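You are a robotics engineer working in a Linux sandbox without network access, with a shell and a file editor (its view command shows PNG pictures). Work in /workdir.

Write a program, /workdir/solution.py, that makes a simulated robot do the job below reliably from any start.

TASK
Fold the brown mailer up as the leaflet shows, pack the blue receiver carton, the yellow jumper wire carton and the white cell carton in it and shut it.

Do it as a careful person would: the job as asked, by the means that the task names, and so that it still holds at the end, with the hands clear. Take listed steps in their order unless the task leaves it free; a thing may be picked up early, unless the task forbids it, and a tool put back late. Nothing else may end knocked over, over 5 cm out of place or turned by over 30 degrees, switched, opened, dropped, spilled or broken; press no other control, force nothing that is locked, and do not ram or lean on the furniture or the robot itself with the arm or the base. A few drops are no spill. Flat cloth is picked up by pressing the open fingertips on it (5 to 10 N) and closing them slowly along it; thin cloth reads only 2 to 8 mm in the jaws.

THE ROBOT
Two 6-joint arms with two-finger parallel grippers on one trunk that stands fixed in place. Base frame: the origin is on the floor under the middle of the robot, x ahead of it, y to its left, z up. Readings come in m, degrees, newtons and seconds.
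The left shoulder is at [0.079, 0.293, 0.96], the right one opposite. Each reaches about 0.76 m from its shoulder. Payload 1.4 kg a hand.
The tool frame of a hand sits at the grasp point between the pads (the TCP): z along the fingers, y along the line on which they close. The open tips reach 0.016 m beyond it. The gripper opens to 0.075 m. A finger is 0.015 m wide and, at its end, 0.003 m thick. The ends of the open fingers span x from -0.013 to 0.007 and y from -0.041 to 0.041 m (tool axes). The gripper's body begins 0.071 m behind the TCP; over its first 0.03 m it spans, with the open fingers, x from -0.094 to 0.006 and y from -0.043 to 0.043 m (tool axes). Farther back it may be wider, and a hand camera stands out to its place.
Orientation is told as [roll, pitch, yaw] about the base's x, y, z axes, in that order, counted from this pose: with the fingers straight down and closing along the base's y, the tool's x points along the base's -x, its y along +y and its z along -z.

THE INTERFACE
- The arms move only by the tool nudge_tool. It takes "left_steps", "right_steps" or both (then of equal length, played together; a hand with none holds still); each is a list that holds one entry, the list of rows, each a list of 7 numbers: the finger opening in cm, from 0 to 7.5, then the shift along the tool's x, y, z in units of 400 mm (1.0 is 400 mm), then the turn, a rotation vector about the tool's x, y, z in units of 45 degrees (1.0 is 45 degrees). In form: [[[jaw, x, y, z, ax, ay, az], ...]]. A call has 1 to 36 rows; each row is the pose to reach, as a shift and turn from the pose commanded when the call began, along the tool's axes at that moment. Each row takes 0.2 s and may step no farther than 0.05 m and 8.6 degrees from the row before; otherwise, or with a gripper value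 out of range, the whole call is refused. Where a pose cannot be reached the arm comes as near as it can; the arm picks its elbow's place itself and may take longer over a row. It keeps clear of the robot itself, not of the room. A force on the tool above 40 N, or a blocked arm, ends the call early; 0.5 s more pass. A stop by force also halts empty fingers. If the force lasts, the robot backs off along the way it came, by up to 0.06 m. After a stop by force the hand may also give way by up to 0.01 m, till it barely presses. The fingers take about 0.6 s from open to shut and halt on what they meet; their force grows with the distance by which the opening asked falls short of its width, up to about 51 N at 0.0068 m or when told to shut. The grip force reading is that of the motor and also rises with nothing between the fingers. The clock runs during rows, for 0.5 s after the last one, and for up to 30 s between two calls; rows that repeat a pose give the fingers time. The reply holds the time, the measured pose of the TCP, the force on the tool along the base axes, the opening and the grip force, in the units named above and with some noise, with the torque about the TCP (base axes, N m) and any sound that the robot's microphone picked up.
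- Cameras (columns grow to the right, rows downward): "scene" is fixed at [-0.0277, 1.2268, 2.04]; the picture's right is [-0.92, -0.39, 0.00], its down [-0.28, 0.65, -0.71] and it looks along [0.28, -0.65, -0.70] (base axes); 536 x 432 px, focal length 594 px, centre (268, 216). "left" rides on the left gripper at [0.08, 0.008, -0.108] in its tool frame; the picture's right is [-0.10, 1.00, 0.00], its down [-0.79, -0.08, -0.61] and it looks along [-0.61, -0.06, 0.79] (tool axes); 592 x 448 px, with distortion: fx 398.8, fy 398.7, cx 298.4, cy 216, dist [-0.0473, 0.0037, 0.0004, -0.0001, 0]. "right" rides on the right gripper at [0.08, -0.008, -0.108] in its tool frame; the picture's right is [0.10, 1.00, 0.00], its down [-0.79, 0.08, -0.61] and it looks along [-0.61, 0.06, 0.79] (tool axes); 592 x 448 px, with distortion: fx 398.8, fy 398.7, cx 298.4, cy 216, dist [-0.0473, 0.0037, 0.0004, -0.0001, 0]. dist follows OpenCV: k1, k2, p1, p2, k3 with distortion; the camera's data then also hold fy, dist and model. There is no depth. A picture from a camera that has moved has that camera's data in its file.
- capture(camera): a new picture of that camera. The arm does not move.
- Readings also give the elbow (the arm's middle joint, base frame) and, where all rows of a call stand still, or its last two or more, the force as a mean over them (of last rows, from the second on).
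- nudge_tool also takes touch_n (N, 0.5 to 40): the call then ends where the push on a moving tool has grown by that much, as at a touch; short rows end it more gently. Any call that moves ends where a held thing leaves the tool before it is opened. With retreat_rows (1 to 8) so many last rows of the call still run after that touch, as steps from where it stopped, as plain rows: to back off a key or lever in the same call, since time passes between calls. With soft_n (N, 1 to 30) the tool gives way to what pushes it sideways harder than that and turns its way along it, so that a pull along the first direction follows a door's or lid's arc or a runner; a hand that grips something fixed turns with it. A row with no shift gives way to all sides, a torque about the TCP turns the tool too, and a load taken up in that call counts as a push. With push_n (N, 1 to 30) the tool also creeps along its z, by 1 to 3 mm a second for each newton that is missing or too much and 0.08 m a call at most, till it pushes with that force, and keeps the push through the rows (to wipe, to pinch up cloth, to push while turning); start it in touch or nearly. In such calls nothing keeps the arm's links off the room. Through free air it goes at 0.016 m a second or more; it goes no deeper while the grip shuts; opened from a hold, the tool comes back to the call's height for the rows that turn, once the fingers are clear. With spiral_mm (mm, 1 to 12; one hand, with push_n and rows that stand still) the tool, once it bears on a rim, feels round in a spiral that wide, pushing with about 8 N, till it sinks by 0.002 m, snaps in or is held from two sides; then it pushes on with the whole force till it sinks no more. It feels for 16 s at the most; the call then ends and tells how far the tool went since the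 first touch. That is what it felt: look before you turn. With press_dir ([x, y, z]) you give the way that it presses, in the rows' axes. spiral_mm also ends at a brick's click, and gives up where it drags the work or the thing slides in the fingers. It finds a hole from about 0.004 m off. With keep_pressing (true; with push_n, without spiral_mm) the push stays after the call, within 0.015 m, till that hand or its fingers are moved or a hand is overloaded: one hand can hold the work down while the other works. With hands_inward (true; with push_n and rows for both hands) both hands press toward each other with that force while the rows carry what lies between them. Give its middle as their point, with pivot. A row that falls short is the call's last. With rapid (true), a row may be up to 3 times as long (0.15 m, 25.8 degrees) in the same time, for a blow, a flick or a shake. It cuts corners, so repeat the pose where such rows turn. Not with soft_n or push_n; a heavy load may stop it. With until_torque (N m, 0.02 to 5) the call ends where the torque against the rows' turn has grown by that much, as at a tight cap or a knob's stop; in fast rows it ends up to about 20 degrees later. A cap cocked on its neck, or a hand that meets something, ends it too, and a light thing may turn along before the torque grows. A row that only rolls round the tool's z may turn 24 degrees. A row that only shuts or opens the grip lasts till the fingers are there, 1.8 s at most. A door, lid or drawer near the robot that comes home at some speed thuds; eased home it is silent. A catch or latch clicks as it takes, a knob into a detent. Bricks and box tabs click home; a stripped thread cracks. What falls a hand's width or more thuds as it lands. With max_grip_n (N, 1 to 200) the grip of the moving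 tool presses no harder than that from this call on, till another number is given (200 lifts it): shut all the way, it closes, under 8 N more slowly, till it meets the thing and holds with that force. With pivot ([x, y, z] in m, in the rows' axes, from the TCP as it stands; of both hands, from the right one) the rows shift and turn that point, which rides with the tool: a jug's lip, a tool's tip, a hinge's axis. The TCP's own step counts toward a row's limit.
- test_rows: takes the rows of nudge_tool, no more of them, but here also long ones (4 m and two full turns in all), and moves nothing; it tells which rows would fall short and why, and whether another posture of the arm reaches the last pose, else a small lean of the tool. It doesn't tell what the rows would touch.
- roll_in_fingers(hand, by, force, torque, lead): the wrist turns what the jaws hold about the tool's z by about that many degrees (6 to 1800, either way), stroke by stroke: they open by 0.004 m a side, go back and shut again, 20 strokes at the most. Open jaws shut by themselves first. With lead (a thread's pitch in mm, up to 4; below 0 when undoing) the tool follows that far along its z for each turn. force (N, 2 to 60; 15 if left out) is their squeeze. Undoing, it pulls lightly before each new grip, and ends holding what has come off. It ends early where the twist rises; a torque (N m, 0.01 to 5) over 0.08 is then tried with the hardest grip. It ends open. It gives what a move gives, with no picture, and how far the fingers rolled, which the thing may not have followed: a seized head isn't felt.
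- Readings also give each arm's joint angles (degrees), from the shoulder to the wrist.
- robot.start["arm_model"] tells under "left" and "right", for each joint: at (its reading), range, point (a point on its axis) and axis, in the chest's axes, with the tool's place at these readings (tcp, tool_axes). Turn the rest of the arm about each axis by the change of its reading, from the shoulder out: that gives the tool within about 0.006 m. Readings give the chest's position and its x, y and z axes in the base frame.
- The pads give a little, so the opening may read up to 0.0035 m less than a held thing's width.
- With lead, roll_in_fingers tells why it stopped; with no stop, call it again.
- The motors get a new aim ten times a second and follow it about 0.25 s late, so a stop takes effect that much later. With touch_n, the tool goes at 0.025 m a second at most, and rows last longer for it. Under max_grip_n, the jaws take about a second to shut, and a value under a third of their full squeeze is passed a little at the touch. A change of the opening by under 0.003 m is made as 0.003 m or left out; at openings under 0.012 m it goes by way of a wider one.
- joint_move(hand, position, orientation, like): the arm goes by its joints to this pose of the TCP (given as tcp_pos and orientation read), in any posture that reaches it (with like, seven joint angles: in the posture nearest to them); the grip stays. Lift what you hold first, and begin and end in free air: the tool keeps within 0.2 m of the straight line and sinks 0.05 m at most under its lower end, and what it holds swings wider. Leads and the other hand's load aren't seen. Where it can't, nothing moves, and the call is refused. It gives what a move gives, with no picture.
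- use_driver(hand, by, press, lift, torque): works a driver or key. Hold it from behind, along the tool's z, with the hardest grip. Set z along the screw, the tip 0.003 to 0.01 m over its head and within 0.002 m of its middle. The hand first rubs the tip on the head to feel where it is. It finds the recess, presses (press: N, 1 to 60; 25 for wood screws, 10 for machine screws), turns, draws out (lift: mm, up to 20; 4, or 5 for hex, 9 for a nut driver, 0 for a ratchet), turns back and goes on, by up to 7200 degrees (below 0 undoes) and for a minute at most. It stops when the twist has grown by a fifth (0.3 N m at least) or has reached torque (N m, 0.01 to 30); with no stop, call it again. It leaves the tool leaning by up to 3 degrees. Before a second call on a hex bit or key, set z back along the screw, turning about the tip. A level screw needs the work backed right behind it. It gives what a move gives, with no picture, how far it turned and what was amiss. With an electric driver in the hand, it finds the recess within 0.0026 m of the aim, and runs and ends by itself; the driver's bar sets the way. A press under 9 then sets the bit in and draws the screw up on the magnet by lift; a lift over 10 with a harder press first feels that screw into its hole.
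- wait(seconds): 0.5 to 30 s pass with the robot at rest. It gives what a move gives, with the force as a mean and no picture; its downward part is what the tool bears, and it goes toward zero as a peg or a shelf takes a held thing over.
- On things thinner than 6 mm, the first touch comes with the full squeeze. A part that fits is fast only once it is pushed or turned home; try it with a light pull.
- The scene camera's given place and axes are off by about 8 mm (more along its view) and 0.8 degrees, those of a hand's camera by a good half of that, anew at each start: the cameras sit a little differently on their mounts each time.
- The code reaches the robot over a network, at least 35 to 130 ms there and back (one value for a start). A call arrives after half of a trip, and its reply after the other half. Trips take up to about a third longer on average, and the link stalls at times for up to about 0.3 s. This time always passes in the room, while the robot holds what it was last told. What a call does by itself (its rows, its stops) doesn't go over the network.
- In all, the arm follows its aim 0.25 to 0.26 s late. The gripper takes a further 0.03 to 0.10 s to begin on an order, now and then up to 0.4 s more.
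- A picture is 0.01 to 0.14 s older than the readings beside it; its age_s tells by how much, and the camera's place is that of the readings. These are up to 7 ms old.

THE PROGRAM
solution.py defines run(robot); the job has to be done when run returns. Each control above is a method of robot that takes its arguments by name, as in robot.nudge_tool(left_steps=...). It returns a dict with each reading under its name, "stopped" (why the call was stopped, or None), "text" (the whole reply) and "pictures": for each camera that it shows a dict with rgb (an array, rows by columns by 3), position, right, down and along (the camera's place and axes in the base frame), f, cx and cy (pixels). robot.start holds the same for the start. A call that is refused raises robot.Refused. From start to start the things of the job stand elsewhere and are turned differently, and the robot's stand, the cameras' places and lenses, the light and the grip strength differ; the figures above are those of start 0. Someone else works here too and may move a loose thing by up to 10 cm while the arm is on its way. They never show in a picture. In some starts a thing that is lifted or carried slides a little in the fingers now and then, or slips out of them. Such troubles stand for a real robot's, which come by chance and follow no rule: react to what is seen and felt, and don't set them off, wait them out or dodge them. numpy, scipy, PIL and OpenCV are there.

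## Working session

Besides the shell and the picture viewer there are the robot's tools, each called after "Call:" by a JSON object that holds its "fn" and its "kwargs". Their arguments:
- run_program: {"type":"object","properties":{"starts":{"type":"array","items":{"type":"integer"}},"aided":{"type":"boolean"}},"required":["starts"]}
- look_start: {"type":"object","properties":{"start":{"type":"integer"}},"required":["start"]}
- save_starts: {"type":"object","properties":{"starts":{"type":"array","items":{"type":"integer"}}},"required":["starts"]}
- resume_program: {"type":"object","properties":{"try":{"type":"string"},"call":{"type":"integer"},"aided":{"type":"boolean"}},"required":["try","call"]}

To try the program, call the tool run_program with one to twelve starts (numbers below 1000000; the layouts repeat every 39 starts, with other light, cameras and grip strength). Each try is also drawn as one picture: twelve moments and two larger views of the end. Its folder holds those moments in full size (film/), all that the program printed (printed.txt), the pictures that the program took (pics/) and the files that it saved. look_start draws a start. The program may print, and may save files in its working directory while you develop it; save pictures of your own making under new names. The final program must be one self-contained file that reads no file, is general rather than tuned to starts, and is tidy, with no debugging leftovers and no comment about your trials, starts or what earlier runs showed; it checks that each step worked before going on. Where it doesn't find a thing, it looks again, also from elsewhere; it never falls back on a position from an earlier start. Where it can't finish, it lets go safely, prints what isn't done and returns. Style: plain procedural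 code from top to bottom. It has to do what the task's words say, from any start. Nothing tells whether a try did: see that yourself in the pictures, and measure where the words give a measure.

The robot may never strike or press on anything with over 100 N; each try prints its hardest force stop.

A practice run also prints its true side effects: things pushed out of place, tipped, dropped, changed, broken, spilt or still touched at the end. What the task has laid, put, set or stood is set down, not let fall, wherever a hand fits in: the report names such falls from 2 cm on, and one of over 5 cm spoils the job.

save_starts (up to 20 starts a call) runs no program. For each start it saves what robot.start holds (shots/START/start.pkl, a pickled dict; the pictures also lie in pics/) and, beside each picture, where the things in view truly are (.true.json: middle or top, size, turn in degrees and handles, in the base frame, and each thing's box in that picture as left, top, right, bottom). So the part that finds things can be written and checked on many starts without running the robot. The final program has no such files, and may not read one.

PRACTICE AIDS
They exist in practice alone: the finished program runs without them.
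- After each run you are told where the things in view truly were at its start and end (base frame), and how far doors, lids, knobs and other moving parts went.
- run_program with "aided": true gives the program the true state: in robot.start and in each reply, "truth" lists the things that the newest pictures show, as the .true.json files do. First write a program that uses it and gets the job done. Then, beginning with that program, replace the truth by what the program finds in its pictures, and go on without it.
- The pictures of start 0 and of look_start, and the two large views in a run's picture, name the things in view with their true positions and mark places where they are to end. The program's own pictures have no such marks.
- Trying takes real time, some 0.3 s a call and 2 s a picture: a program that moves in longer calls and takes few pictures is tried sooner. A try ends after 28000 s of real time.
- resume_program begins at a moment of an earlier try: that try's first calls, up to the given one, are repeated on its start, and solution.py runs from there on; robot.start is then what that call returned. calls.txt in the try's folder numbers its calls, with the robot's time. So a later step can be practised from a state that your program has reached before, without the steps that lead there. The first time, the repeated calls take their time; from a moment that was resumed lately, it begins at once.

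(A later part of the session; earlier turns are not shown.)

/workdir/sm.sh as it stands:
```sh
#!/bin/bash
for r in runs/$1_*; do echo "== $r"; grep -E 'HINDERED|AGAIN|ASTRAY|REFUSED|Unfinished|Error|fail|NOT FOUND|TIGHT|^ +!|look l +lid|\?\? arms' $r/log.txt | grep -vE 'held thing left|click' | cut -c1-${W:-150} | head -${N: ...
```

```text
truly, at the end (base frame, m): brown mailer middle [0.46, 0.268, 0.741], turned -42.0 degrees; blue receiver carton middle [0.497, -0.141, 0.748], turned -114.0 degrees; brown mailer inside top [0.463, 0.271, 0.743], turned -42.0 degrees; yellow jumper wire carton middle [0.651, -0.091, 0.748], turned 174.0 degrees; white cell carton middle [0.297, -0.104, 0.749], turned 77.0 degrees; brown mailer left inner wall middle [0.318, 0.396, 0.741], turned to 0.0 degrees (shut 90.0, open 0.0); brown mailer left wall top middle [0.344, 0.373, 0.741], turned to 0.0 degrees (shut 90.0, open 0.0); brown mailer left front ear middle [0.321, 0.28, 0.741], turned to -0.0 degrees (shut 90.0, open 0.0); brown mailer left outer wall middle [0.369, 0.35, 0.741], turned to -0.0 degrees (shut 90.0, open 0.0); brown mailer left back ear middle [0.434, 0.405, 0.741], turned to 0.0 degrees (shut 90.0, open 0.0); brown mailer front wall middle [0.403, 0.204, 0.741], turned to 0.0 degrees (shut 90.0, open 0.0); brown mailer left lid wing middle [0.498, 0.462, 0.741], turned to 0.0 degrees (shut 90.0, open 0.0); brown mailer back wall middle [0.518, 0.331, 0.741], turned to -0.0 degrees (shut 90.0, open 0.0); brown mailer right front ear middle [0.487, 0.131, 0.741], turned to -0.0 degrees (shut 90.0, open 0.0); brown mailer right inner wall middle [0.603, 0.139, 0.741], turned to 0.0 degrees (shut 90.0, open 0.0); brown mailer lid middle [0.574, 0.393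, 0.741], turned to -0.0 degrees (shut 90.0, open 0.0)
truly, parts that move: brown mailer left front ear turns from 90 (shut) to 0 (open) degrees: -0 at the start, -0 to -0 on the way, -0 at the end; brown mailer front wall turns from 90 (shut) to 0 (open) degrees: 0 at the start, 0 to 0 on the way, 0 at the end; brown mailer left outer wall turns from 90 (shut) to 0 (open) degrees: -0 at the start, -0 to -0 on the way, -0 at the end; brown mailer left wall top turns from 90 (shut) to 0 (open) degrees: 0 at the start, 0 to 0 on the way, 0 at the end; brown mailer left inner wall turns from 90 (shut) to 0 (open) degrees: 0 at the start, 0 to 0 on the way, 0 at the end; brown mailer right front ear turns from 90 (shut) to 0 (open) degrees: -0 at the start, -0 to -0 on the way, -0 at the end; brown mailer left back ear turns from 90 (shut) to 0 (open) degrees: 0 at the start, 0 to 0 on the way, 0 at the end; brown mailer back wall turns from 90 (shut) to 0 (open) degrees: -0 at the start, -0 to -0 on the way, -0 at the end

start 230: the program ran to its end; ended at 1409 s after 646 calls; force stops 0; side effects: none; picture: runs/117_start230/film.png
truly, at the start (base frame, m): brown mailer middle [0.348, 0.152, 0.741], turned -116.0 degrees; blue receiver carton middle [0.457, -0.095, 0.748], turned 84.0 degrees; brown mailer inside top [0.352, 0.15, 0.743], turned -116.0 degrees; yellow jumper wire carton middle [0.317, -0.097, 0.748], turned 73.0 degrees; white cell carton middle [0.314, -0.166, 0.749], turned 109.0 degrees; brown mailer front wall middle [0.272, 0.189, 0.741], turned to 0.0 degrees (shut 90.0, open 0.0); brown mailer left outer wall middle [0.402, 0.262, 0.741], turned to -0.0 degrees (shut 90.0, open 0.0); brown mailer back wall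 middle [0.425, 0.114, 0.741], turned to -0.0 degrees (shut 90.0, open 0.0); brown mailer left front ear middle [0.321, 0.288, 0.741], turned to -0.0 degrees (shut 90.0, open 0.0); brown mailer right inner wall middle [0.265, -0.021, 0.741], turned to 0.0 degrees (shut 90.0, open 0.0); brown mailer left back ear middle [0.472, 0.215, 0.741], turned to 0.0 degrees (shut 90.0, open 0.0); brown mailer left wall top middle [0.417, 0.293, 0.741], turned to 0.0 degrees (shut 90.0, open 0.0); brown mailer right wall top middle [0.28, 0.01, 0.741], turned to 0.0 degrees (shut 90.0, open 0.0); brown mailer right outer wall middle [0.295, 0.041, 0.741], turned to -0.0 degrees (shut 90.0, open 0.0); brown mailer left inner wall middle [0.432, 0.324, 0.741], turned to 0.0 degrees (shut 90.0, open 0.0); brown mailer right front ear middle [0.224, 0.088, 0.741], turned to -0.0 degrees (shut 90.0, open 0.0)
truly, at the end (base frame, m): brown mailer middle [0.414, 0.1, 0.741], turned -96.0 degrees; blue receiver carton middle [0.608, -0.127, 0.748], turned 83.0 degrees; brown mailer inside top [0.418, 0.099, 0.743], turned -96.0 degrees; yellow jumper wire carton middle [0.511, -0.145, 0.748], turned 83.0 degrees; white cell carton middle [0.314, -0.166, 0.749], turned 109.0 degrees; brown mailer right lid wing middle [0.457, -0.008, 0.857], turned to 0.2 degrees (shut 90.0, open 0.0); brown mailer right wall top middle [0.405, 0.012, 0.805], turned to 86.9 degrees (shut 90.0, open 0.0); brown mailer left lid wing middle [0.479, 0.196, 0.857], turned to -1.0 degrees (shut 90.0, open 0.0); brown mailer left wall top middle [0.423, 0.187, 0.804], turned to 92.6 degrees (shut 90.0, open 0.0); brown mailer right outer wall middle [0.404, 0.009, 0.773], turned to 89.6 degrees (shut 90.0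, open 0.0); brown mailer right inner wall middle [0.405, 0.016, 0.774], turned to 92.5 degrees (shut 90.0, open 0.0); brown mailer left outer wall middle [0.423, 0.19, 0.773], turned to 89.6 degrees (shut 90.0, open 0.0); brown mailer left inner wall middle [0.422, 0.183, 0.773], turned to 86.8 degrees (shut 90.0, open 0.0); brown mailer left back ear middle [0.453, 0.184, 0.772], turned to 89.5 degrees (shut 90.0, open 0.0); brown mailer tuck flap middle [0.468, 0.094, 0.937], turned to 0.3 degrees (shut 90.0, open 0.0); brown mailer lid middle [0.468, 0.094, 0.857], turned to -0.3 degrees (shut 90.0, open 0.0)
truly, parts that move: brown mailer front wall turns from 90 (shut) to 0 (open) degrees: 0 at the start, 0 to 138.9 on the way, 89.4 at the end; brown mailer left outer wall turns from 90 (shut) to 0 (open) degrees: -0 at the start, -0 to 90.4 on the way, 89.6 at the end; brown mailer back wall turns from 90 (shut) to 0 (open) degrees: -0 at the start, -0 to 147.8 on the way, 89.9 at the end; brown mailer left front ear turns from 90 (shut) to 0 (open) degrees: -0 at the start, -8.3 to 149.1 on the way, 89.5 at the end; brown mailer right inner wall turns from 90 (shut) to 0 (open) degrees: 0 at the start, 0 to 98.8 on the way, 92.5 at the end; brown mailer left back ear turns from 90 (shut) to 0 (open) degrees: 0 at the start, -31.3 to 150.3 on the way, 89.5 at the end; brown mailer left wall top turns from 90 (shut) to 0 (open) degrees: 0 at the start, -0.2 to 99.4 on the way, 92.6 at the end; brown mailer right wall top turns from 90 (shut) to 0 (open) degrees: 0 at the start, 0 to 98.3 on the way, 86.9 at the end

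start 231: the program ran to its end; ended at 1748 s after 819 calls; force stops 0; side effects: none; picture: runs/117_start231/film.png
truly, at the start (base frame, m): brown mailer middle [0.432, 0.184, 0.741], turned -17.0 degrees; blue receiver carton middle [0.517, -0.032, 0.748], turned -130.0 degrees; brown mailer inside top [0.433, 0.188, 0.743], turned -17.0 degrees; yellow jumper wire carton middle [0.317, -0.008, 0.748], turned -25.0 degrees; white cell carton middle [0.384, -0.201, 0.749], turned 136.0 degrees; brown mailer left front ear middle [0.3, 0.137, 0.741], turned to -0.0 degrees (shut 90.0, open 0.0); brown mailer left outer wall middle [0.315, 0.221, 0.741], turned to -0.0 degrees (shut 90.0, open 0.0); brown mailer front wall middle [0.406, 0.103, 0.741], turned to 0.0 degrees (shut 90.0, open 0.0); brown mailer left wall top middle [0.282, 0.231, 0.741], turned to 0.0 degrees (shut 90.0, open 0.0); brown mailer left inner wall middle [0.249, 0.242, 0.741], turned to 0.0 degrees (shut 90.0, open 0.0); brown mailer left back ear middle [0.351, 0.298, 0.741], turned to 0.0 degrees (shut 90.0, open 0.0); brown mailer right front ear middle [0.513, 0.07, 0.741], turned to -0.0 degrees (shut 90.0, open 0.0); brown mailer back wall middle [0.458, 0.266, 0.741], turned to -0.0 degrees (shut 90.0, open 0.0); brown mailer left lid wing middle [0.385, 0.377, 0.741], turned to 0.0 degrees (shut 90.0, open 0.0); brown mailer right outer wall middle [0.549, 0.147, 0.741], turned to -0.0 degrees (shut 90.0, open 0.0); brown mailer lid middle [0.483, 0.346, 0.741], turned to -0.0 degrees (shut 90.0, open 0.0)
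truly, at the end (base frame, m): brown mailer left wall top middle [0.434, 0.243, 0.805], turned to 90.4 degrees (shut 90.0, open 0.0); brown mailer left outer wall middle [0.434, 0.246, 0.773], turned to 89.6 degrees (shut 90.0, open 0.0); brown mailer left lid wing middle [0.436, 0.234, 0.779], turned to 91.4 degrees (shut 90.0, open 0.0); brown mailer front wall middle [0.383, 0.153, 0.773], turned to 89.4 degrees (shut 90.0, open 0.0); brown mailer tuck flap middle [0.386, 0.153, 0.772], turned to 88.1 degrees (shut 90.0, open 0.0); brown mailer lid middle [0.437, 0.155, 0.802], turned to 91.5 degrees (shut 90.0, open 0.0); brown mailer back wall middle [0.49, 0.157, 0.773], turned to 91.0 degrees (shut 90.0, open 0.0); brown mailer right wall top middle [0.44, 0.067, 0.805], turned to 86.3 degrees (shut 90.0, open 0.0); wing nut middle [0.08, -0.652, 0.784], turned 180.0 degrees; brown mailer right inner wall middle [0.439, 0.071, 0.774], turned to 93.0 degrees (shut 90.0, open 0.0); brown mailer right outer wall middle [0.44, 0.064, 0.773], turned to 89.6 degrees (shut 90.0, open 0.0); steel parts dish middle [0.08, -0.67, 0.781], turned 180.0 degrees
truly, parts that move: brown mailer left front ear turns from 90 (shut) to 0 (open) degrees: -0 at the start, -6.4 to 151.2 on the way, 89.5 at the end; brown mailer left outer wall turns from 90 (shut) to 0 (open) degrees: -0 at the start, -0 to 90.4 on the way, 89.6 at the end; brown mailer front wall turns from 90 (shut) to 0 (open) degrees: 0 at the start, 0 to 138 on the way, 89.4 at the end; brown mailer left wall top turns from 90 (shut) to 0 (open) degrees: 0 at the start, 0 to 98.9 on the way, 90.4 at the end; brown mailer left inner wall turns from 90 (shut) to 0 (open) degrees: 0 at the start, 0 to 111.7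 on the way, 89 at the end; brown mailer left back ear turns from 90 (shut) to 0 (open) degrees: 0 at the start, -28.2 to 149 on the way, 89.5 at the end; brown mailer right front ear turns from 90 (shut) to 0 (open) degrees: -0 at the start, -6.4 to 152.4 on the way, 89.5 at the end; brown mailer back wall turns from 90 (shut) to 0 (open) degrees: -0 at the start, -0 to 147.2 on the way, 91 at the end

start 233: the program ran to its end; ended at 1709 s after 800 calls; force stops 0; side effects: none; picture: runs/117_start233/film.png
truly, at the start (base frame, m): brown mailer middle [0.36, 0.259, 0.741], turned -134.0 degrees; blue receiver carton middle [0.337, -0.15, 0.748], turned -7.0 degrees; brown mailer inside top [0.363, 0.256, 0.743], turned -134.0 degrees; yellow jumper wire carton middle [0.418, -0.12, 0.748], turned -122.0 degrees; white cell carton middle [0.444, -0.029, 0.749], turned 32.0 degrees; brown mailer right outer wall middle [0.274, 0.172, 0.741], turned to -0.0 degrees (shut 90.0, open 0.0); brown mailer right lid wing middle [0.41, 0.067, 0.741], turned to 0.0 degrees (shut 90.0, open 0.0); brown mailer right wall top middle [0.25, 0.147, 0.741], turned to 0.0 degrees (shut 90.0, open 0.0); brown mailer right front ear middle [0.222, 0.238, 0.741], turned to -0.0 degrees (shut 90.0, open 0.0); brown mailer right inner wall middle [0.226, 0.122, 0.741], turned to 0.0 degrees (shut 90.0, open 0.0); brown mailer right back ear middle [0.342, 0.121, 0.741], turned to 0.0 degrees (shut 90.0, open 0.0); brown mailer front wall middle [0.299, 0.319, 0.741], turned to 0.0 degrees (shut 90.0, open 0.0); brown mailer back wall middle [0.421, 0.199, 0.741], turned to -0.0 degrees (shut 90.0, open 0.0); brown mailer lid middle [0.481, 0.141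, 0.741], turned to -0.0 degrees (shut 90.0, open 0.0); brown mailer tuck flap middle [0.538, 0.085, 0.741], turned to -0.0 degrees (shut 90.0, open 0.0); brown mailer left outer wall middle [0.445, 0.347, 0.741], turned to -0.0 degrees (shut 90.0, open 0.0)
truly, at the end (base frame, m): brown mailer left wall top middle [0.436, 0.237, 0.805], turned to 87.2 degrees (shut 90.0, open 0.0); brown mailer left outer wall middle [0.436, 0.24, 0.773], turned to 89.6 degrees (shut 90.0, open 0.0); brown mailer left lid wing middle [0.438, 0.229, 0.779], turned to 89.1 degrees (shut 90.0, open 0.0); brown mailer front wall middle [0.383, 0.148, 0.773], turned to 89.4 degrees (shut 90.0, open 0.0); brown mailer tuck flap middle [0.386, 0.148, 0.772], turned to 88.1 degrees (shut 90.0, open 0.0); brown mailer lid middle [0.438, 0.149, 0.802], turned to 91.4 degrees (shut 90.0, open 0.0); steel parts dish middle [0.08, -0.62, 0.781], turned 180.0 degrees; brown mailer back wall middle [0.491, 0.15, 0.773], turned to 91.0 degrees (shut 90.0, open 0.0); brown mailer right wall top middle [0.439, 0.062, 0.805], turned to 81.7 degrees (shut 90.0, open 0.0); brown mailer right inner wall middle [0.439, 0.065, 0.775], turned to 97.6 degrees (shut 90.0, open 0.0); brown mailer right outer wall middle [0.439, 0.058, 0.773], turned to 89.6 degrees (shut 90.0, open 0.0); top left desk drawer middle [-0.049, -0.406, 0.618], slid to 0.0 (shut 0.0, open 0.33)
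truly, parts that move: brown mailer right outer wall turns from 90 (shut) to 0 (open) degrees: -0 at the start, -0.2 to 90.4 on the way, 89.6 at the end; brown mailer right lid wing turns from 90 (shut) to 0 (open) degrees: 0 at the start, 0 to 152.7 on the way, 91.2 at the end; brown mailer right wall top turns from 90 (shut) to 0 (open) degrees: 0 at the start, 0 to 98.2 on the way, 81.7 at the end; brown mailer right front ear turns from 90 (shut) to 0 (open) degrees: -0 at the start, -3.6 to 148.2 on the way, 89.5 at the end; brown mailer right inner wall turns from 90 (shut) to 0 (open) degrees: 0 at the start, 0 to 110.4 on the way, 97.6 at the end; brown mailer right back ear turns from 90 (shut) to 0 (open) degrees: 0 at the start, -28.3 to 156.8 on the way, 89.6 at the end; brown mailer front wall turns from 90 (shut) to 0 (open) degrees: 0 at the start, 0 to 136.4 on the way, 89.4 at the end; brown mailer back wall turns from 90 (shut) to 0 (open) degrees: -0 at the start, -0 to 147.2 on the way, 91 at the end
```

```bash
cd /workdir; ./sm.sh 117
```

```text
== runs/117_start216
AGAIN fold_back_ear
AGAIN lift_side
look l  lid=95/91 tuck=98/88 err [ 1.3 -1.7] -0.3 moved [ 1. -1.]
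blue [-3. 50.] 3 0.751 0 est|yellow [  2. -43.] 180 0.751|white [1. 1.] 1 0.752 0 est |CK parked 861
== runs/117_start217
look l  lid=95/91 tuck=99/88 err [ 1.5 -1.8] -0.2 moved [ 0. -0.]
blue [-1. 46.] -179 0.751 0 |yellow [ -4. -48.] 179 0.751|white [ 0. -4.] -179 0.752 0|CK parked 797
== runs/117_start218
look l  lid=95/91 tuck=98/88 err [ 3.1 -4.4] 0.1 moved [-3.  1.]
blue [-2. 47.] -176 0.751 0 |yellow [  2. -47.] 180 0.751|white [ 1. -2.] 1 0.752 0 es|CK parked 826
== runs/117_start222
look l  lid=96/91 tuck=82/88 err [ 3.1 -1.6] -0.0 moved [2. 0.]
blue [-1. 49.] -176 0.751 0 |yellow [  2. -48.] -178 0.75|white [-0. -2.] -178 0.752 0|CK parked 806
== runs/117_start223
look l  lid=96/91 tuck=82/88 err [ 1.6 -2.8] 0.3 moved [2. 0.]
blue [-2. 51.] 4 0.751 0 est|yellow [ -0. -50.] -179 0.75|white [ 3. -4.] -179 0.752 0|CK parked 796
== runs/117_start225
look l  lid=95/91 tuck=83/88 err [ 1.5 -2.6] 0.1 moved [-0. -0.]
blue [-7. 48.] -174 0.751 0 |yellow [ -2. -46.] 179 0.751|white [ 4. -1.] 1 0.752 0 es|CK parked 780
== runs/117_start227
    raise Unfinished("there is no room to fold the mailer")
<run_path>.Unfinished: there is no room to fold the mailer
fail  | [0.347, 0.192, 0.741] -117.0 t0
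CK found 36
== runs/117_start228
ASTRAY right [ 0.5  1.9 -3.7  1.3  0.2  0.2]
look l  lid=96/91 tuck=83/88 err [ 1.9 -1.2] -0.0 moved [-0. -0.]
blue [-3. 50.] 4 0.751 0 est|yellow [  7. -48.] 2 0.751 0|white [ 5. -4.] 1 0.752 0 es|CK parked 772
== runs/117_start229
    raise Unfinished("the hands can't slide the mailer to the work place")
<run_path>.Unfinished: the hands can't slide the mailer to the work place
fail  | [0.46, 0.268, 0.741] -42.0 t0
CK found 59
== runs/117_start230
AGAIN latch
AGAIN latch
AGAIN latch
AGAIN latch
    raise Unfinished(f"the mailer's panel '{panels[0]}' doesn't stay folded")
<run_path>.Unfinished: the mailer's panel 'inner-' doesn't stay folded
fail lbe=90 lfe=90 liw=87 llwg=-1 low=90 lwt=93 rfe=90 riw=92 row=90 rwt=87 | [0.414, 0.1, 0.741] -96.0 t0
CK astride- 621
== runs/117_start231
look l  lid=95/92 tuck=83/88 err [ 1.6 -1.6] 0.3 moved [ 0. -0.]
blue [ 0. 45.] 2 0.751 0 est|yellow [  2. -49.] 3 0.751 0|white [ 2. -6.] -178 0.752 0|CK parked 819
== runs/117_start233
ASTRAY right [ 0.7  1.4 -6.3  3.2  0.1  0.4]
look l  lid=96/91 tuck=83/88 err [ 1.2 -1.2] 0.0 moved [0. 0.]
blue [ 4. 49.] -2 0.751 0 es|yellow [  2. -50.] -1 0.751 |white [ 3. -4.] 0 0.752 0 es|CK parked 800
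```

```bash
cd /workdir; sed -n '/CK found/,$p' runs/117_start227/log.txt | cut -c1-130 | head -24; echo; sed -n '/CK right/,$p' runs/117_start230/log.txt | cut -c1-170 | grep -v '^  fit' | head -75
```

```text
CK found 36
drag yellow [ 0.5413 -0.1338  0.7581] [ 0.5297 -0.1443  0.7579]
  carton yellow 0.88
carton yellow [ 0.539 -0.138  0.732] err [ 1. -4.] 0.3
touch -4.1
  carton yellow 0.83
carton yellow [ 0.527 -0.146  0.74 ] err [-3.8 -4.6] -0.7
drag yellow [ 0.5377 -0.1409  0.758 ] [ 0.5304 -0.1453  0.7579]
  carton yellow 0.88
carton yellow [ 0.531 -0.142  0.732] err [-0.1 -1.1] -0.7
touch -3.8
  carton yellow 0.83
carton yellow [ 0.527 -0.146  0.74 ] err [-4.2 -5. ] -0.7
drag yellow [ 0.5373 -0.1413  0.758 ] [ 0.5304 -0.1453  0.7579]
  carton yellow 0.88
carton yellow [ 0.531 -0.143  0.732] err [ 0.1 -1.5] -0.7
touch -4.1
  carton yellow 0.83
carton yellow [ 0.527 -0.145  0.74 ] err [-4.3 -4.3] -0.7
drag yellow [ 0.5369 -0.1403  0.758 ] [ 0.5302 -0.145   0.7579]
  carton yellow 0.88
carton yellow [ 0.531 -0.142  0.732] err [-0.3 -1.2] -0.7
touch -3.8
  carton yellow 0.83

CK right 345
look l   err [ 2.1 -1.2] -0.1 moved [ 0. -5.]
    l at [33.3 61.  30.3] goal [29.3 59.6 30. ] dq [ 0.6  1.  -1.  -0.4  0.9  0.8] F [-4.1, 2.6, 3.6]
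flap bw=88 fw=89 lbe=149 lfe=-1 llwg=-2 lwt=1 rbe=90 rfe=90 riw=92 row=90 rwt=87 | [0.418, 0.095, 0.742] -91.0 t1
look l  back ear-=91/90 back=89/88 err [ 0.8 -1.8] -0.5 moved [ 1. -1.]
    l at [-27.1  60.5  36. ] goal [-27.4  60.5  36. ] dq [ 0.8  0.8 -0.4  2.3 -1.3  1.1] F [-2.4, 1.9, 0.4]
flap bw=89 fw=89 lbe=90 lfe=146 llwg=-2 lwt=1 rbe=90 rfe=90 riw=92 row=90 rwt=87 | [0.419, 0.095, 0.742] -91.0 t0
look l  front ear-=87/89 back ear-=88/90 back=89/89 err [ 2.3 -0.8] -0.2 moved [2. 2.]
CK ears- 407
    l at [ -1.3 183.5  21.5] goal [  0.  182.6  24.4] dq [ 0.5 -2.   0.8 -1.1  0.7  0.9] F [5.4, 3.6, -3.8]
under bw=89 fw=89 lbe=90 lfe=89 liw=3 low=7 lwt=4 rbe=90 rfe=90 riw=92 row=90 rwt=87 | [0.421, 0.094, 0.742] -91.0 t0
look l  outer-=42/84 err [ 1.5 -1.3] -0.3 moved [ 1. -2.]
CK lifted- 420
    l at [22.7 70.3 79.7] goal [22.9 75.6 78. ] dq [ 0.4  1.6 -1.1  2.   2.1 -1.1] F [-4.9, 2.6, 3.1]
r75 fw=89 lbe=90 lfe=90 liw=11 llwg=-1 low=90 lwt=68 rfe=90 riw=92 row=90 rwt=87 | [0.422, 0.094, 0.741] -91.0 t0
    l at [21.6 78.1 19.2] goal [22.9 77.6 19.4] dq [-0.6  1.9  0.6  1.1 -1.4 -1. ] F [-1.1, -1.1, 4.5]
r155 bw=89 fw=89 lbe=90 lfe=90 liw=56 low=90 lwt=99 rfe=90 riw=92 row=90 rwt=87 | [0.422, 0.094, 0.741] -91.0 t0
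  ! 443 stopped in row 3 (left hand): the held thing left the tool; the commanded pose is now the measured one stopped in row 3 (left hand): the held thing left the tool;
  ! 444  heard: click, click
j13 back=88.4 top+=86.8 inner+=92.5 top-=80.3 inner-=98.9 w [0.0131, 0.0027] clicks 2
pinched back=88.4 top+=86.8 inner+=92.5 top-=80.8 inner-=99.6 w [0.0086, 0.0027] clicks 2
CK astride- 449
hard back=89.3 top+=86.8 inner+=92.5 top-=80.8 inner-=99.7 w [0.0086, 0.0747] clicks 2
palm back=89.3 top+=86.8 inner+=92.5 top-=82.5 inner-=98.0 w [0.0089, 0.0747] clicks 2
eased back=89.3 top+=86.8 inner+=92.5 top-=93.3 inner-=87.1 w [0.0101, 0.0747] clicks 2
hard back=89.3 top+=86.8 inner+=92.5 top-=91.4 inner-=89.1 w [0.0087, 0.0747] clicks 2
palm back=89.4 top+=86.8 inner+=92.5 top-=93.6 inner-=86.9 w [0.0091, 0.0747] clicks 2
eased back=89.4 top+=86.8 inner+=92.5 top-=93.7 inner-=86.8 w [0.0103, 0.0747] clicks 2
hard back=89.4 top+=86.8 inner+=92.5 top-=91.5 inner-=89.0 w [0.0087, 0.0747] clicks 2
palm back=89.4 top+=86.8 inner+=92.5 top-=91.5 inner-=89.1 w [0.0086, 0.0747] clicks 2
eased back=89.4 top+=86.8 inner+=92.5 top-=91.5 inner-=89.0 w [0.0093, 0.0747] clicks 2
hard back=89.4 top+=86.8 inner+=92.5 top-=91.2 inner-=89.3 w [0.0086, 0.0747] clicks 2
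palm back=89.4 top+=86.8 inner+=92.5 top-=92.9 inner-=87.6 w [0.0089, 0.0747] clicks 2
eased back=89.4 top+=86.8 inner+=92.5 top-=93.4 inner-=87.0 w [0.0103, 0.0747] clicks 2
look l  inner-=26/87 top-=3/93 outer-=52/90 err [2.6 0.1] -0.7 moved [-2.  4.]
AGAIN latch
look l   err [ 3.2 -1.2] -0.7 moved [ 2. -2.]
    l at [25.  74.6 80.2] goal [22.9 75.6 78. ] dq [ 0.5  1.4 -0.8  1.   1.3 -1. ] F [-4.6, 2.4, 2.2]
r75 fw=89 lbe=90 lfe=90 liw=87 llwg=-1 low=90 lwt=92 rfe=90 riw=92 row=90 rwt=87 | [0.417, 0.098, 0.742] -90.0 t0
    l at [19.3 78.5 17.9] goal [22.9 77.6 19.4] dq [-0.4  1.5  0.5 -1.6 -0.9 -1. ] F [0.9, -2.5, 4.4]
r155 bw=90 fw=89 lbe=90 lfe=90 liw=87 low=90 lwt=92 rfe=90 riw=92 row=90 rwt=87 | [0.417, 0.098, 0.742] -90.0 t0
j13 back=89.6 top+=86.9 inner+=92.5 top-=92.4 inner-=87.0 w [0.0143, 0.0027] clicks 2
pinched back=89.6 top+=86.9 inner+=92.5 top-=92.1 inner-=88.4 w [0.0086, 0.0027] clicks 2
CK astride- 504
hard back=89.6 top+=86.9 inner+=92.5 top-=91.9 inner-=88.6 w [0.0086, 0.0747] clicks 2
palm back=89.6 top+=86.9 inner+=92.5 top-=93.6 inner-=86.9 w [0.0089, 0.0747] clicks 2
eased back=89.7 top+=86.9 inner+=92.5 top-=93.7 inner-=86.7 w [0.0103, 0.0747] clicks 2
hard back=89.7 top+=86.9 inner+=92.5 top-=91.9 inner-=88.6 w [0.0086, 0.0747] clicks 2
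palm back=89.7 top+=86.9 inner+=92.5 top-=93.9 inner-=86.6 w [0.0093, 0.0747] clicks 2
eased back=89.7 top+=86.9 inner+=92.5 top-=94.1 inner-=86.3 w [0.0112, 0.0747] clicks 2
hard back=89.7 top+=86.9 inner+=92.5 top-=91.5 inner-=89.0 w [0.0087, 0.0747] clicks 2
palm back=89.7 top+=86.9 inner+=92.5 top-=91.5 inner-=89.1 w [0.0087, 0.0747] clicks 2
eased back=89.7 top+=86.9 inner+=92.5 top-=91.6 inner-=88.8 w [0.0093, 0.0747] clicks 2
hard back=89.7 top+=86.9 inner+=92.5 top-=91.2 inner-=89.3 w [0.0087, 0.0747] clicks 2
palm back=89.7 top+=86.9 inner+=92.5 top-=92.1 inner-=88.4 w [0.0089, 0.0747] clicks 2
eased back=89.7 top+=86.9 inner+=92.5 top-=93.4 inner-=87.0 w [0.0103, 0.0747] clicks 2
look l  inner-=23/87 top-=5/93 outer-=52/90 err [2.5 0.4] -0.6 moved [-5.  4.]
AGAIN latch
look l   err [ 2.1 -1.5] -0.7 moved [ 3. -3.]
    l at [24.2 75.8 79.1] goal [22.9 75.6 78. ] dq [ 0.6  1.3 -1.   1.2  1.3 -0.8] F [-4.4, 3.0, 0.7]
r75 fw=90 lbe=90 lfe=90 liw=87 llwg=-1 low=90 lwt=92 rfe=90 riw=92 row=90 rwt=87 | [0.419, 0.098, 0.742] -90.0 t1
    l at [19.5 79.6 17.8] goal [22.9 77.6 19.4] dq [-0.3  1.4  0.4 -1.4 -1.  -0.9] F [-0.8, -0.2, 4.8]
r155 bw=90 fw=89 lbe=90 lfe=90 liw=87 low=90 lwt=92 rfe=90 riw=92 row=90 rwt=87 | [0.419, 0.098, 0.742] -90.0 t1
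j13 back=89.8 top+=86.9 inner+=92.5 top-=92.2 inner-=87.1 w [0.0139, 0.0027] clicks 2
pinched back=89.8 top+=86.9 inner+=92.5 top-=92.2 inner-=88.3 w [0.0086, 0.0027] clicks 2
CK astride- 559
hard back=89.8 top+=86.9 inner+=92.5 top-=92.0 inner-=88.5 w [0.0086, 0.0747] clicks 2
palm back=89.8 top+=86.9 inner+=92.5 top-=93.8 inner-=86.7 w [0.0089, 0.0747] clicks 2
eased back=89.8 top+=86.9 inner+=92.5 top-=93.8 inner-=86.6 w [0.0104, 0.0747] clicks 2
hard back=89.8 top+=86.9 inner+=92.5 top-=91.9 inner-=88.6 w [0.0087, 0.0747] clicks 2
palm back=89.9 top+=86.9 inner+=92.5 top-=93.9 inner-=86.6 w [0.0091, 0.0747] clicks 2
eased back=89.9 top+=86.9 inner+=92.5 top-=94.1 inner-=86.4 w [0.0108, 0.0747] clicks 2
hard back=89.9 top+=86.9 inner+=92.5 top-=91.7 inner-=88.8 w [0.0087, 0.0747] clicks 2
palm back=89.9 top+=86.9 inner+=92.5 top-=91.7 inner-=88.9 w [0.0087, 0.0747] clicks 2
eased back=89.9 top+=86.9 inner+=92.5 top-=92.0 inner-=88.5 w [0.0097, 0.0747] clicks 2
```

```bash
cd /workdir; sed -n '/^def locate/,$p' src/b_wtrack.py; grep -n 'world\["robot"\]\.' src/*.py; sed -n '/^def take(n)/,$p' dry.py
```

```text
def locate(hand, names):
    """Finds the mailer in new pictures of a hand's camera and the scene camera; tells whether it did."""
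    view, scene = take(hand), take("scene")
    fit = match_mailer(view, world["box"], world["angles"], names)
    if fit[0] < 0.82:
        starts = world["box"], search_mailer([view, scene], world["box"], world["angles"])
        fit = max((match_mailer(view, box, world["angles"], PANELS) for box in starts), key=lambda fit: fit[0])
    quality, box, angles = fit
    log("  fit", round(quality, 2))
    if quality < 0.75:
        return False
    box = flat_frame(*box[:2, 3], heading(box))
    if "scene" in world:
        second = fit_mailer(scene, box, angles, [], (3, 2, 2), 0.1)[0]
        support = edge_support(scene, second, angles, 1)[0]
        if support.sum() > max(60, 0.6 * len(support)) and np.all(np.array(gap(box, second)) < (0.008, 2)):
            box = shifted(box, 0.5 * (second - box)[:3, 3] * (1, 1, 0))
    world.update(box=box, angles=angles)
    return True
src/a_core.py:203:    reply = world["reply"] = world["robot"].nudge_tool(**steps, **options)
src/a_core.py:232:        world["reply"] = world["robot"].joint_move(hand=hand, position=position.tolist(), orientation=angles.tolist(),
src/a_core.py:234:    except world["robot"].Refused:
src/b_vision.py:5:    data = world["robot"].capture(camera=name)["pictures"][name]
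src/d_fold.py:308:        world["robot"].wait(seconds=30)
src/d_fold.py:339:    world["robot"].wait(seconds=25)
src/e_sides.py:37:    world["robot"].wait(seconds=20)
src/g_lid.py:139:    world["robot"].wait(seconds=30)
def take(n): pass
def look(*a,**k):
    if angle_of('lid')>80: world['angles']['lid']=95
def look_carton(*a,**k): pass
def look_flat(): pass
def calibrate_again(): return True
def find_cartons(*n):
    for k in n: travel_round('right',viewing_pose(world['cartons'][k][:2,3]),0.075)
def spot_carton(view,name,middle,reach,floors=(TABLE,),least=0,swivel=0):
    if reach==0.025: return world['cartons'][name]
    n=list(world['packed']).index(name) if name in world['packed'] else len(world['packed'])
    return bench_of()@flat_frame(0.004,((0.03,-0.032,0) if not REC.get('packed/pack/spread') else (0.052,-0.05,0))[n],0,BOARD)
def locate(*a): return True
def dry(stages_,x=0.43,lim=(10,0.03,0.04,50),prep=None):
    begin(2); world['robot']=Fake(); REC.clear(); CQ.clear()
    world.update(box=flat_frame(x,0.13,0),place=np.array([x,0.13]),angles={},rolled=[],near=0.2,far=0.7,right=-0.15)
    world['cartons']={n:flat_frame(a,-0.14,0.3) for n,a in zip(CARTONS,(0.36,0.45,0.54))}
    for h in HANDS: travel(h,park_pose(h))
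    if prep: prep()
    REC.clear()
    for s in stages_: globals()['stage_'+s]()
    for k,R in REC.items():
        t=[f"{a}={R[a][0]} {R[a][1]}" for a,l in zip('JxAE',lim) if R[a][0]<l]
        if t: print(k,' | '.join(t))
    print([l for l in open('/tmp/dry.log').read().split('\n') if 'way' in l])
_pinch=pinch
def pinch(h,p,f=200):
    _pinch(h,p,f)
    return 0.0025 if inspect.stack()[1].function!='pick' else CARTONS[inspect.stack()[1].frame.f_locals['name']][1]
if __name__=='__main__': dry(STAGES[2:],float(sys.argv[1]))
```

```bash
cd /workdir; sed -n '1,/^def locate/p' src/b_wtrack.py
```

```text
# ------------------------------------------------------ tracking the mailer

RANGES = {"front": (0, 110), "back": (0, 110), "lid": (-20, 94), "tuck": (-10, 125), "front ear": (-20, 135),
          "back ear": (-30, 135), "wing": (-15, 135), "outer": (0, 90), "top": (0, 99), "inner": (0, 110)}


def make_marks():
    """Points along all cut edges and creases: their panel, place, outward direction and whether on a crease."""
    marks = []
    for index, (name, (parent, way, crease, corners)) in enumerate(PANELS.items()):
        corners = np.c_[corners, np.full(len(corners), BOARD / 2)]
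        hinges = [(other[1], other[2]) for other in PANELS.values() if other[0] == name]
        for a, b in zip(corners, np.roll(corners, -1, 0)):
            length = np.linalg.norm(b - a)
            if length < 0.005 or any(max(abs(a @ way - at), abs(b @ way - at)) < 1e-4 for way, at in hinges):
                continue
            outward = np.cross(b - a, Z) / length
            outward *= np.sign(outward @ (a - corners.mean(0)))
            folds = bool(parent) and max(abs(a @ way - crease), abs(b @ way - crease)) < 1e-4
            count = max(1, round(length / 0.005))
            marks += [(index, a + (b - a) * (k + 0.5) / count, outward, folds) for k in range(count)]
    return [np.array(column) for column in zip(*marks)]


MARK_PANEL, MARK_POINT, MARK_OUTWARD, MARK_FOLDS = make_marks()
PARENT = np.array([list(PANELS).index(panel[0] or "base") for panel in PANELS.values()])
HULLS = [ConvexHull(panel[3]).equations for panel in PANELS.values()]


def stacked_poses(box, angles):
    return np.array([pose for name, pose in panel_poses(box, angles).items() if name])


def hidden(eye, points, poses, owners=()):
    """Which points lie behind a panel, seen from the eye; the panels that they belong to don't count."""
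    result = np.zeros(len(points), bool)
    depth = np.linalg.norm(points - eye, axis=1)
    for index, (pose, hull) in enumerate(zip(poses, HULLS)):
        begin, rays = (eye - pose[:3, 3]) @ pose[:3, :3], (points - eye) @ pose[:3, :3]
        share = (BOARD / 2 - begin[2]) / np.where(np.abs(rays[:, 2]) < 1e-9, 1e-9, rays[:, 2])
        hits = begin[:2] + share[:, None] * rays[:, :2]
        behind = (share > 0) & ((1 - share) * depth > 0.001) & ((hits @ hull[:, :2].T + hull[:, 2]).max(1) < 0.0005)
        result |= behind & ~np.any([owner == index for owner in owners], axis=0)
    return result


def visible_marks(view, poses):
    """The marks that a camera sees, each moved to the face of the board that shows its edge: panel, place, direction."""
    eye, own = view["pose"][:3, 3], poses[MARK_PANEL]
    points = np.einsum("nij,nj->ni", own[:, :3, :3], MARK_POINT) + own[:, :3, 3]
    outward, normal, parent = np.einsum("nij,nj->ni", own[:, :3, :3], MARK_OUTWARD), own[:, :3, 2], poses[PARENT[MARK_PANEL], :3, 2]
    facing, beyond, facing_parent = (((eye - points) * way).sum(1) for way in (normal, outward, parent))
    corner = (normal + parent) / np.maximum(1 + (normal * parent).sum(1), 0.8)[:, None]
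    inner = (facing > 0) & (facing_parent > 0)
    shift = np.where(MARK_FOLDS[:, None], corner * np.where(inner, 1, -0.8)[:, None], -normal * np.sign(facing * beyond)[:, None])
    points = points + shift * BOARD / 2
    seen = ~MARK_FOLDS | ((normal * parent).sum(1) < 0.8)
    seen &= ~hidden(eye, points, poses, (MARK_PANEL, np.where(MARK_FOLDS, PARENT[MARK_PANEL], -1)))
    seen &= sample(view["free"], project(view, points), 0, 0) > 0
    local = np.einsum("nji,nj->ni", own[:, :3, :3], points - own[:, :3, 3])
    return MARK_PANEL[seen], local[seen], points[seen], np.cross(normal, outward)[seen]


def colour_planes(view):
    """Brightness and warmth of a picture."""
    if "planes" not in view:
        rgb = cv2.GaussianBlur(view["rgb"].astype(np.float32), (0, 0), 0.7)
        view["planes"] = rgb.mean(2), rgb[..., 0] - rgb[..., 2]
    return view["planes"]


def edge_profiles(view, points, along, reach):
    """How plain an edge the picture has at each offset across a model's edges, 1 being plain; also the pixels there."""
    pixels = project(view, points)
    along = unit(project(view, points + along * 1e-3) - pixels + 1e-9)
    across = along[:, ::-1] * (1, -1)
    line = pixels[:, None] + np.arange(-reach - 1, reach + 1.01, 0.5)[:, None] * across[:, None]
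    bright, warm = (np.mean([sample(plane, line + aside * along[:, None]) for aside in (-2.5, 0, 2.5)], axis=0)
                    for plane in colour_planes(view))
    steps = np.hypot((bright[:, 4:] - bright[:, :-4]) / 0.12, (warm[:, 4:] - warm[:, :-4]) / 0.085)
    steps = np.nan_to_num(steps) / (np.nan_to_num(bright, nan=100).mean(1, keepdims=True) + 12)
    return steps * sample(view["free"], line[:, 2:-2], 0, 0), line[:, 2:-2], across


def edge_support(view, box, angles, reach=1.5):
    """For each mark in sight, from 0 to 1, how plain an edge lies there; and weights that count each edge once."""
    strength, line, _ = edge_profiles(view, *visible_marks(view, stacked_poses(box, angles))[2:], reach)
    pixels = line.mean(1)
    crowding = np.exp(-cdist(pixels, pixels, "sqeuclidean") / 40).sum(1)
    return (np.minimum(strength, 1) * np.exp(-np.linspace(-0.7, 0.7, strength.shape[1]) ** 2)).max(1), 1 / crowding


def fit_mailer(view, box, angles, loose, reaches, give=1.0):
    """Fits the mailer's pose and the loose panels' angles to a picture's edges; give allows for the camera's errors."""
    def state(values):
        return nudged(box, values[:6]), {**angles, **{name: angles.get(name, 0.0) + np.degrees(change)
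                                                     for name, change in zip(loose, values[6:])}}

    def misses(values):
        poses = stacked_poses(*state(values))[panels]
        points = np.einsum("nij,nj->ni", poses[:, :3, :3], local) + poses[:, :3, 3]
        return np.r_[((project(view, points) - pixels) * across).sum(1), np.tile(values / spread, 8)]

    values = np.zeros(6 + len(loose))
    spread = np.r_[0.002 * give, 0.002 * give, 0.1, 0.02, 0.02, 0.0006 * give, [0.2] * len(loose)]
    for reach in reaches:
        panels, local, points, along = visible_marks(view, stacked_poses(*state(values)))
        strength, line, across = edge_profiles(view, points, along, reach)
        peaks = np.zeros_like(strength)
        peaks[:, 1:-1] = strength[:, 1:-1] * (strength[:, 1:-1] >= np.maximum(strength[:, 2:], strength[:, :-2]))
        peaks = np.minimum(peaks, 3) * np.exp(-np.linspace(-1, 1, strength.shape[1]) ** 2)
        good = peaks.max(1) > 0.4
        panels, local, pixels, across = panels[good], local[good], line[good, peaks[good].argmax(1)], across[good]
        values = least_squares(misses, values, loss="cauchy", f_scale=max(1.0, reach / 4), x_scale=spread, max_nfev=6).x
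    return state(values)


def scan_angle(view, box, angles, name, reach):
    """The angles with one panel turned to where a picture supports the mailer's edges best."""
    def score(trial):
        support, weight = edge_support(view, box, trial, reach)
        return (support - 0.5) @ weight - 0.01 * abs(trial[name] - angles.get(name, 0.0))

    low, high = RANGES[name.rstrip("+-")]
    trials = [{**angles, name: angle} for angle in np.arange(low, high + 1, 2.0 if name in ("back", "lid") else 3.0)]
    tucked_in = [{**trial, "tuck": 179 - trial["lid"]} for trial in trials if name == "lid" and trial["lid"] > 60]
    return max(trials + tucked_in, key=score)


def free_panels():
    """The panels that no rolled side wall holds."""
    held = [name + SIGN[hand] for hand in world["rolled"] for name in ROLLED] + ["front", "back"] * len(world["rolled"])
    return [name for name in PANELS if name not in held + ["base"]]


def match_mailer(view, box, angles, names):
    """Fits the mailer to a hand's picture, the named panels at any angle: how well, its pose and its angles."""
    loose = [name for name in free_panels() if name in names or name in ("front", "back", "tuck") and angles.get("back", 0) > 6]
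    box, angles = fit_mailer(view, box, angles, loose, (16, 12, 8, 5, 3))
    for reach, reaches in ((3, (8, 5, 3)), (2, (4, 2))):
        for name in names:
            if name in loose:
                angles = scan_angle(view, box, angles, name, reach)
        box, angles = fit_mailer(view, box, angles, loose, reaches)
    support, weight = edge_support(view, box, angles)
    return support @ weight / max(weight.sum(), 60), box, angles


def search_mailer(views, box, angles):
    """The mailer's rough pose round about an earlier one, by matching its silhouette to the card's colour."""
    def score(pose):
        total = 0.0
        for view, votes in zip(views, all_votes):
            shape = np.zeros(votes.shape, np.uint8)
            pixels = (project(view, place(pose, np.vstack(outlines))).clip(-2000, 2000) * 4).round().astype(np.int32)
            for corners in np.split(pixels, np.cumsum([len(outline) for outline in outlines])[:-1]):
                cv2.fillConvexPoly(shape, corners, 1, shift=4)
            total += votes[shape > 0].sum() * (np.linalg.norm((view["pose"] - box)[:3, 3]) / view["focal"][0]) ** 2
        return total

    all_votes = [card_votes(view)[::4, ::4] for view in views]
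    outlines = [place(pose, np.c_[panel[3], np.zeros(len(panel[3]))])
                for pose, panel in zip(stacked_poses(np.eye(4), angles), PANELS.values())]
    for step, count in ((0.025, 6), (0.01, 2), (0.004, 2)):
        shifts = step * np.arange(-count, count + 1)
        box = max((flat_frame(box[0, 3] + x, box[1, 3] + y, heading(box) + 6 * turned)
                   for x in shifts for y in shifts for turned in shifts), key=score)
    return box


def locate(hand, names):
```

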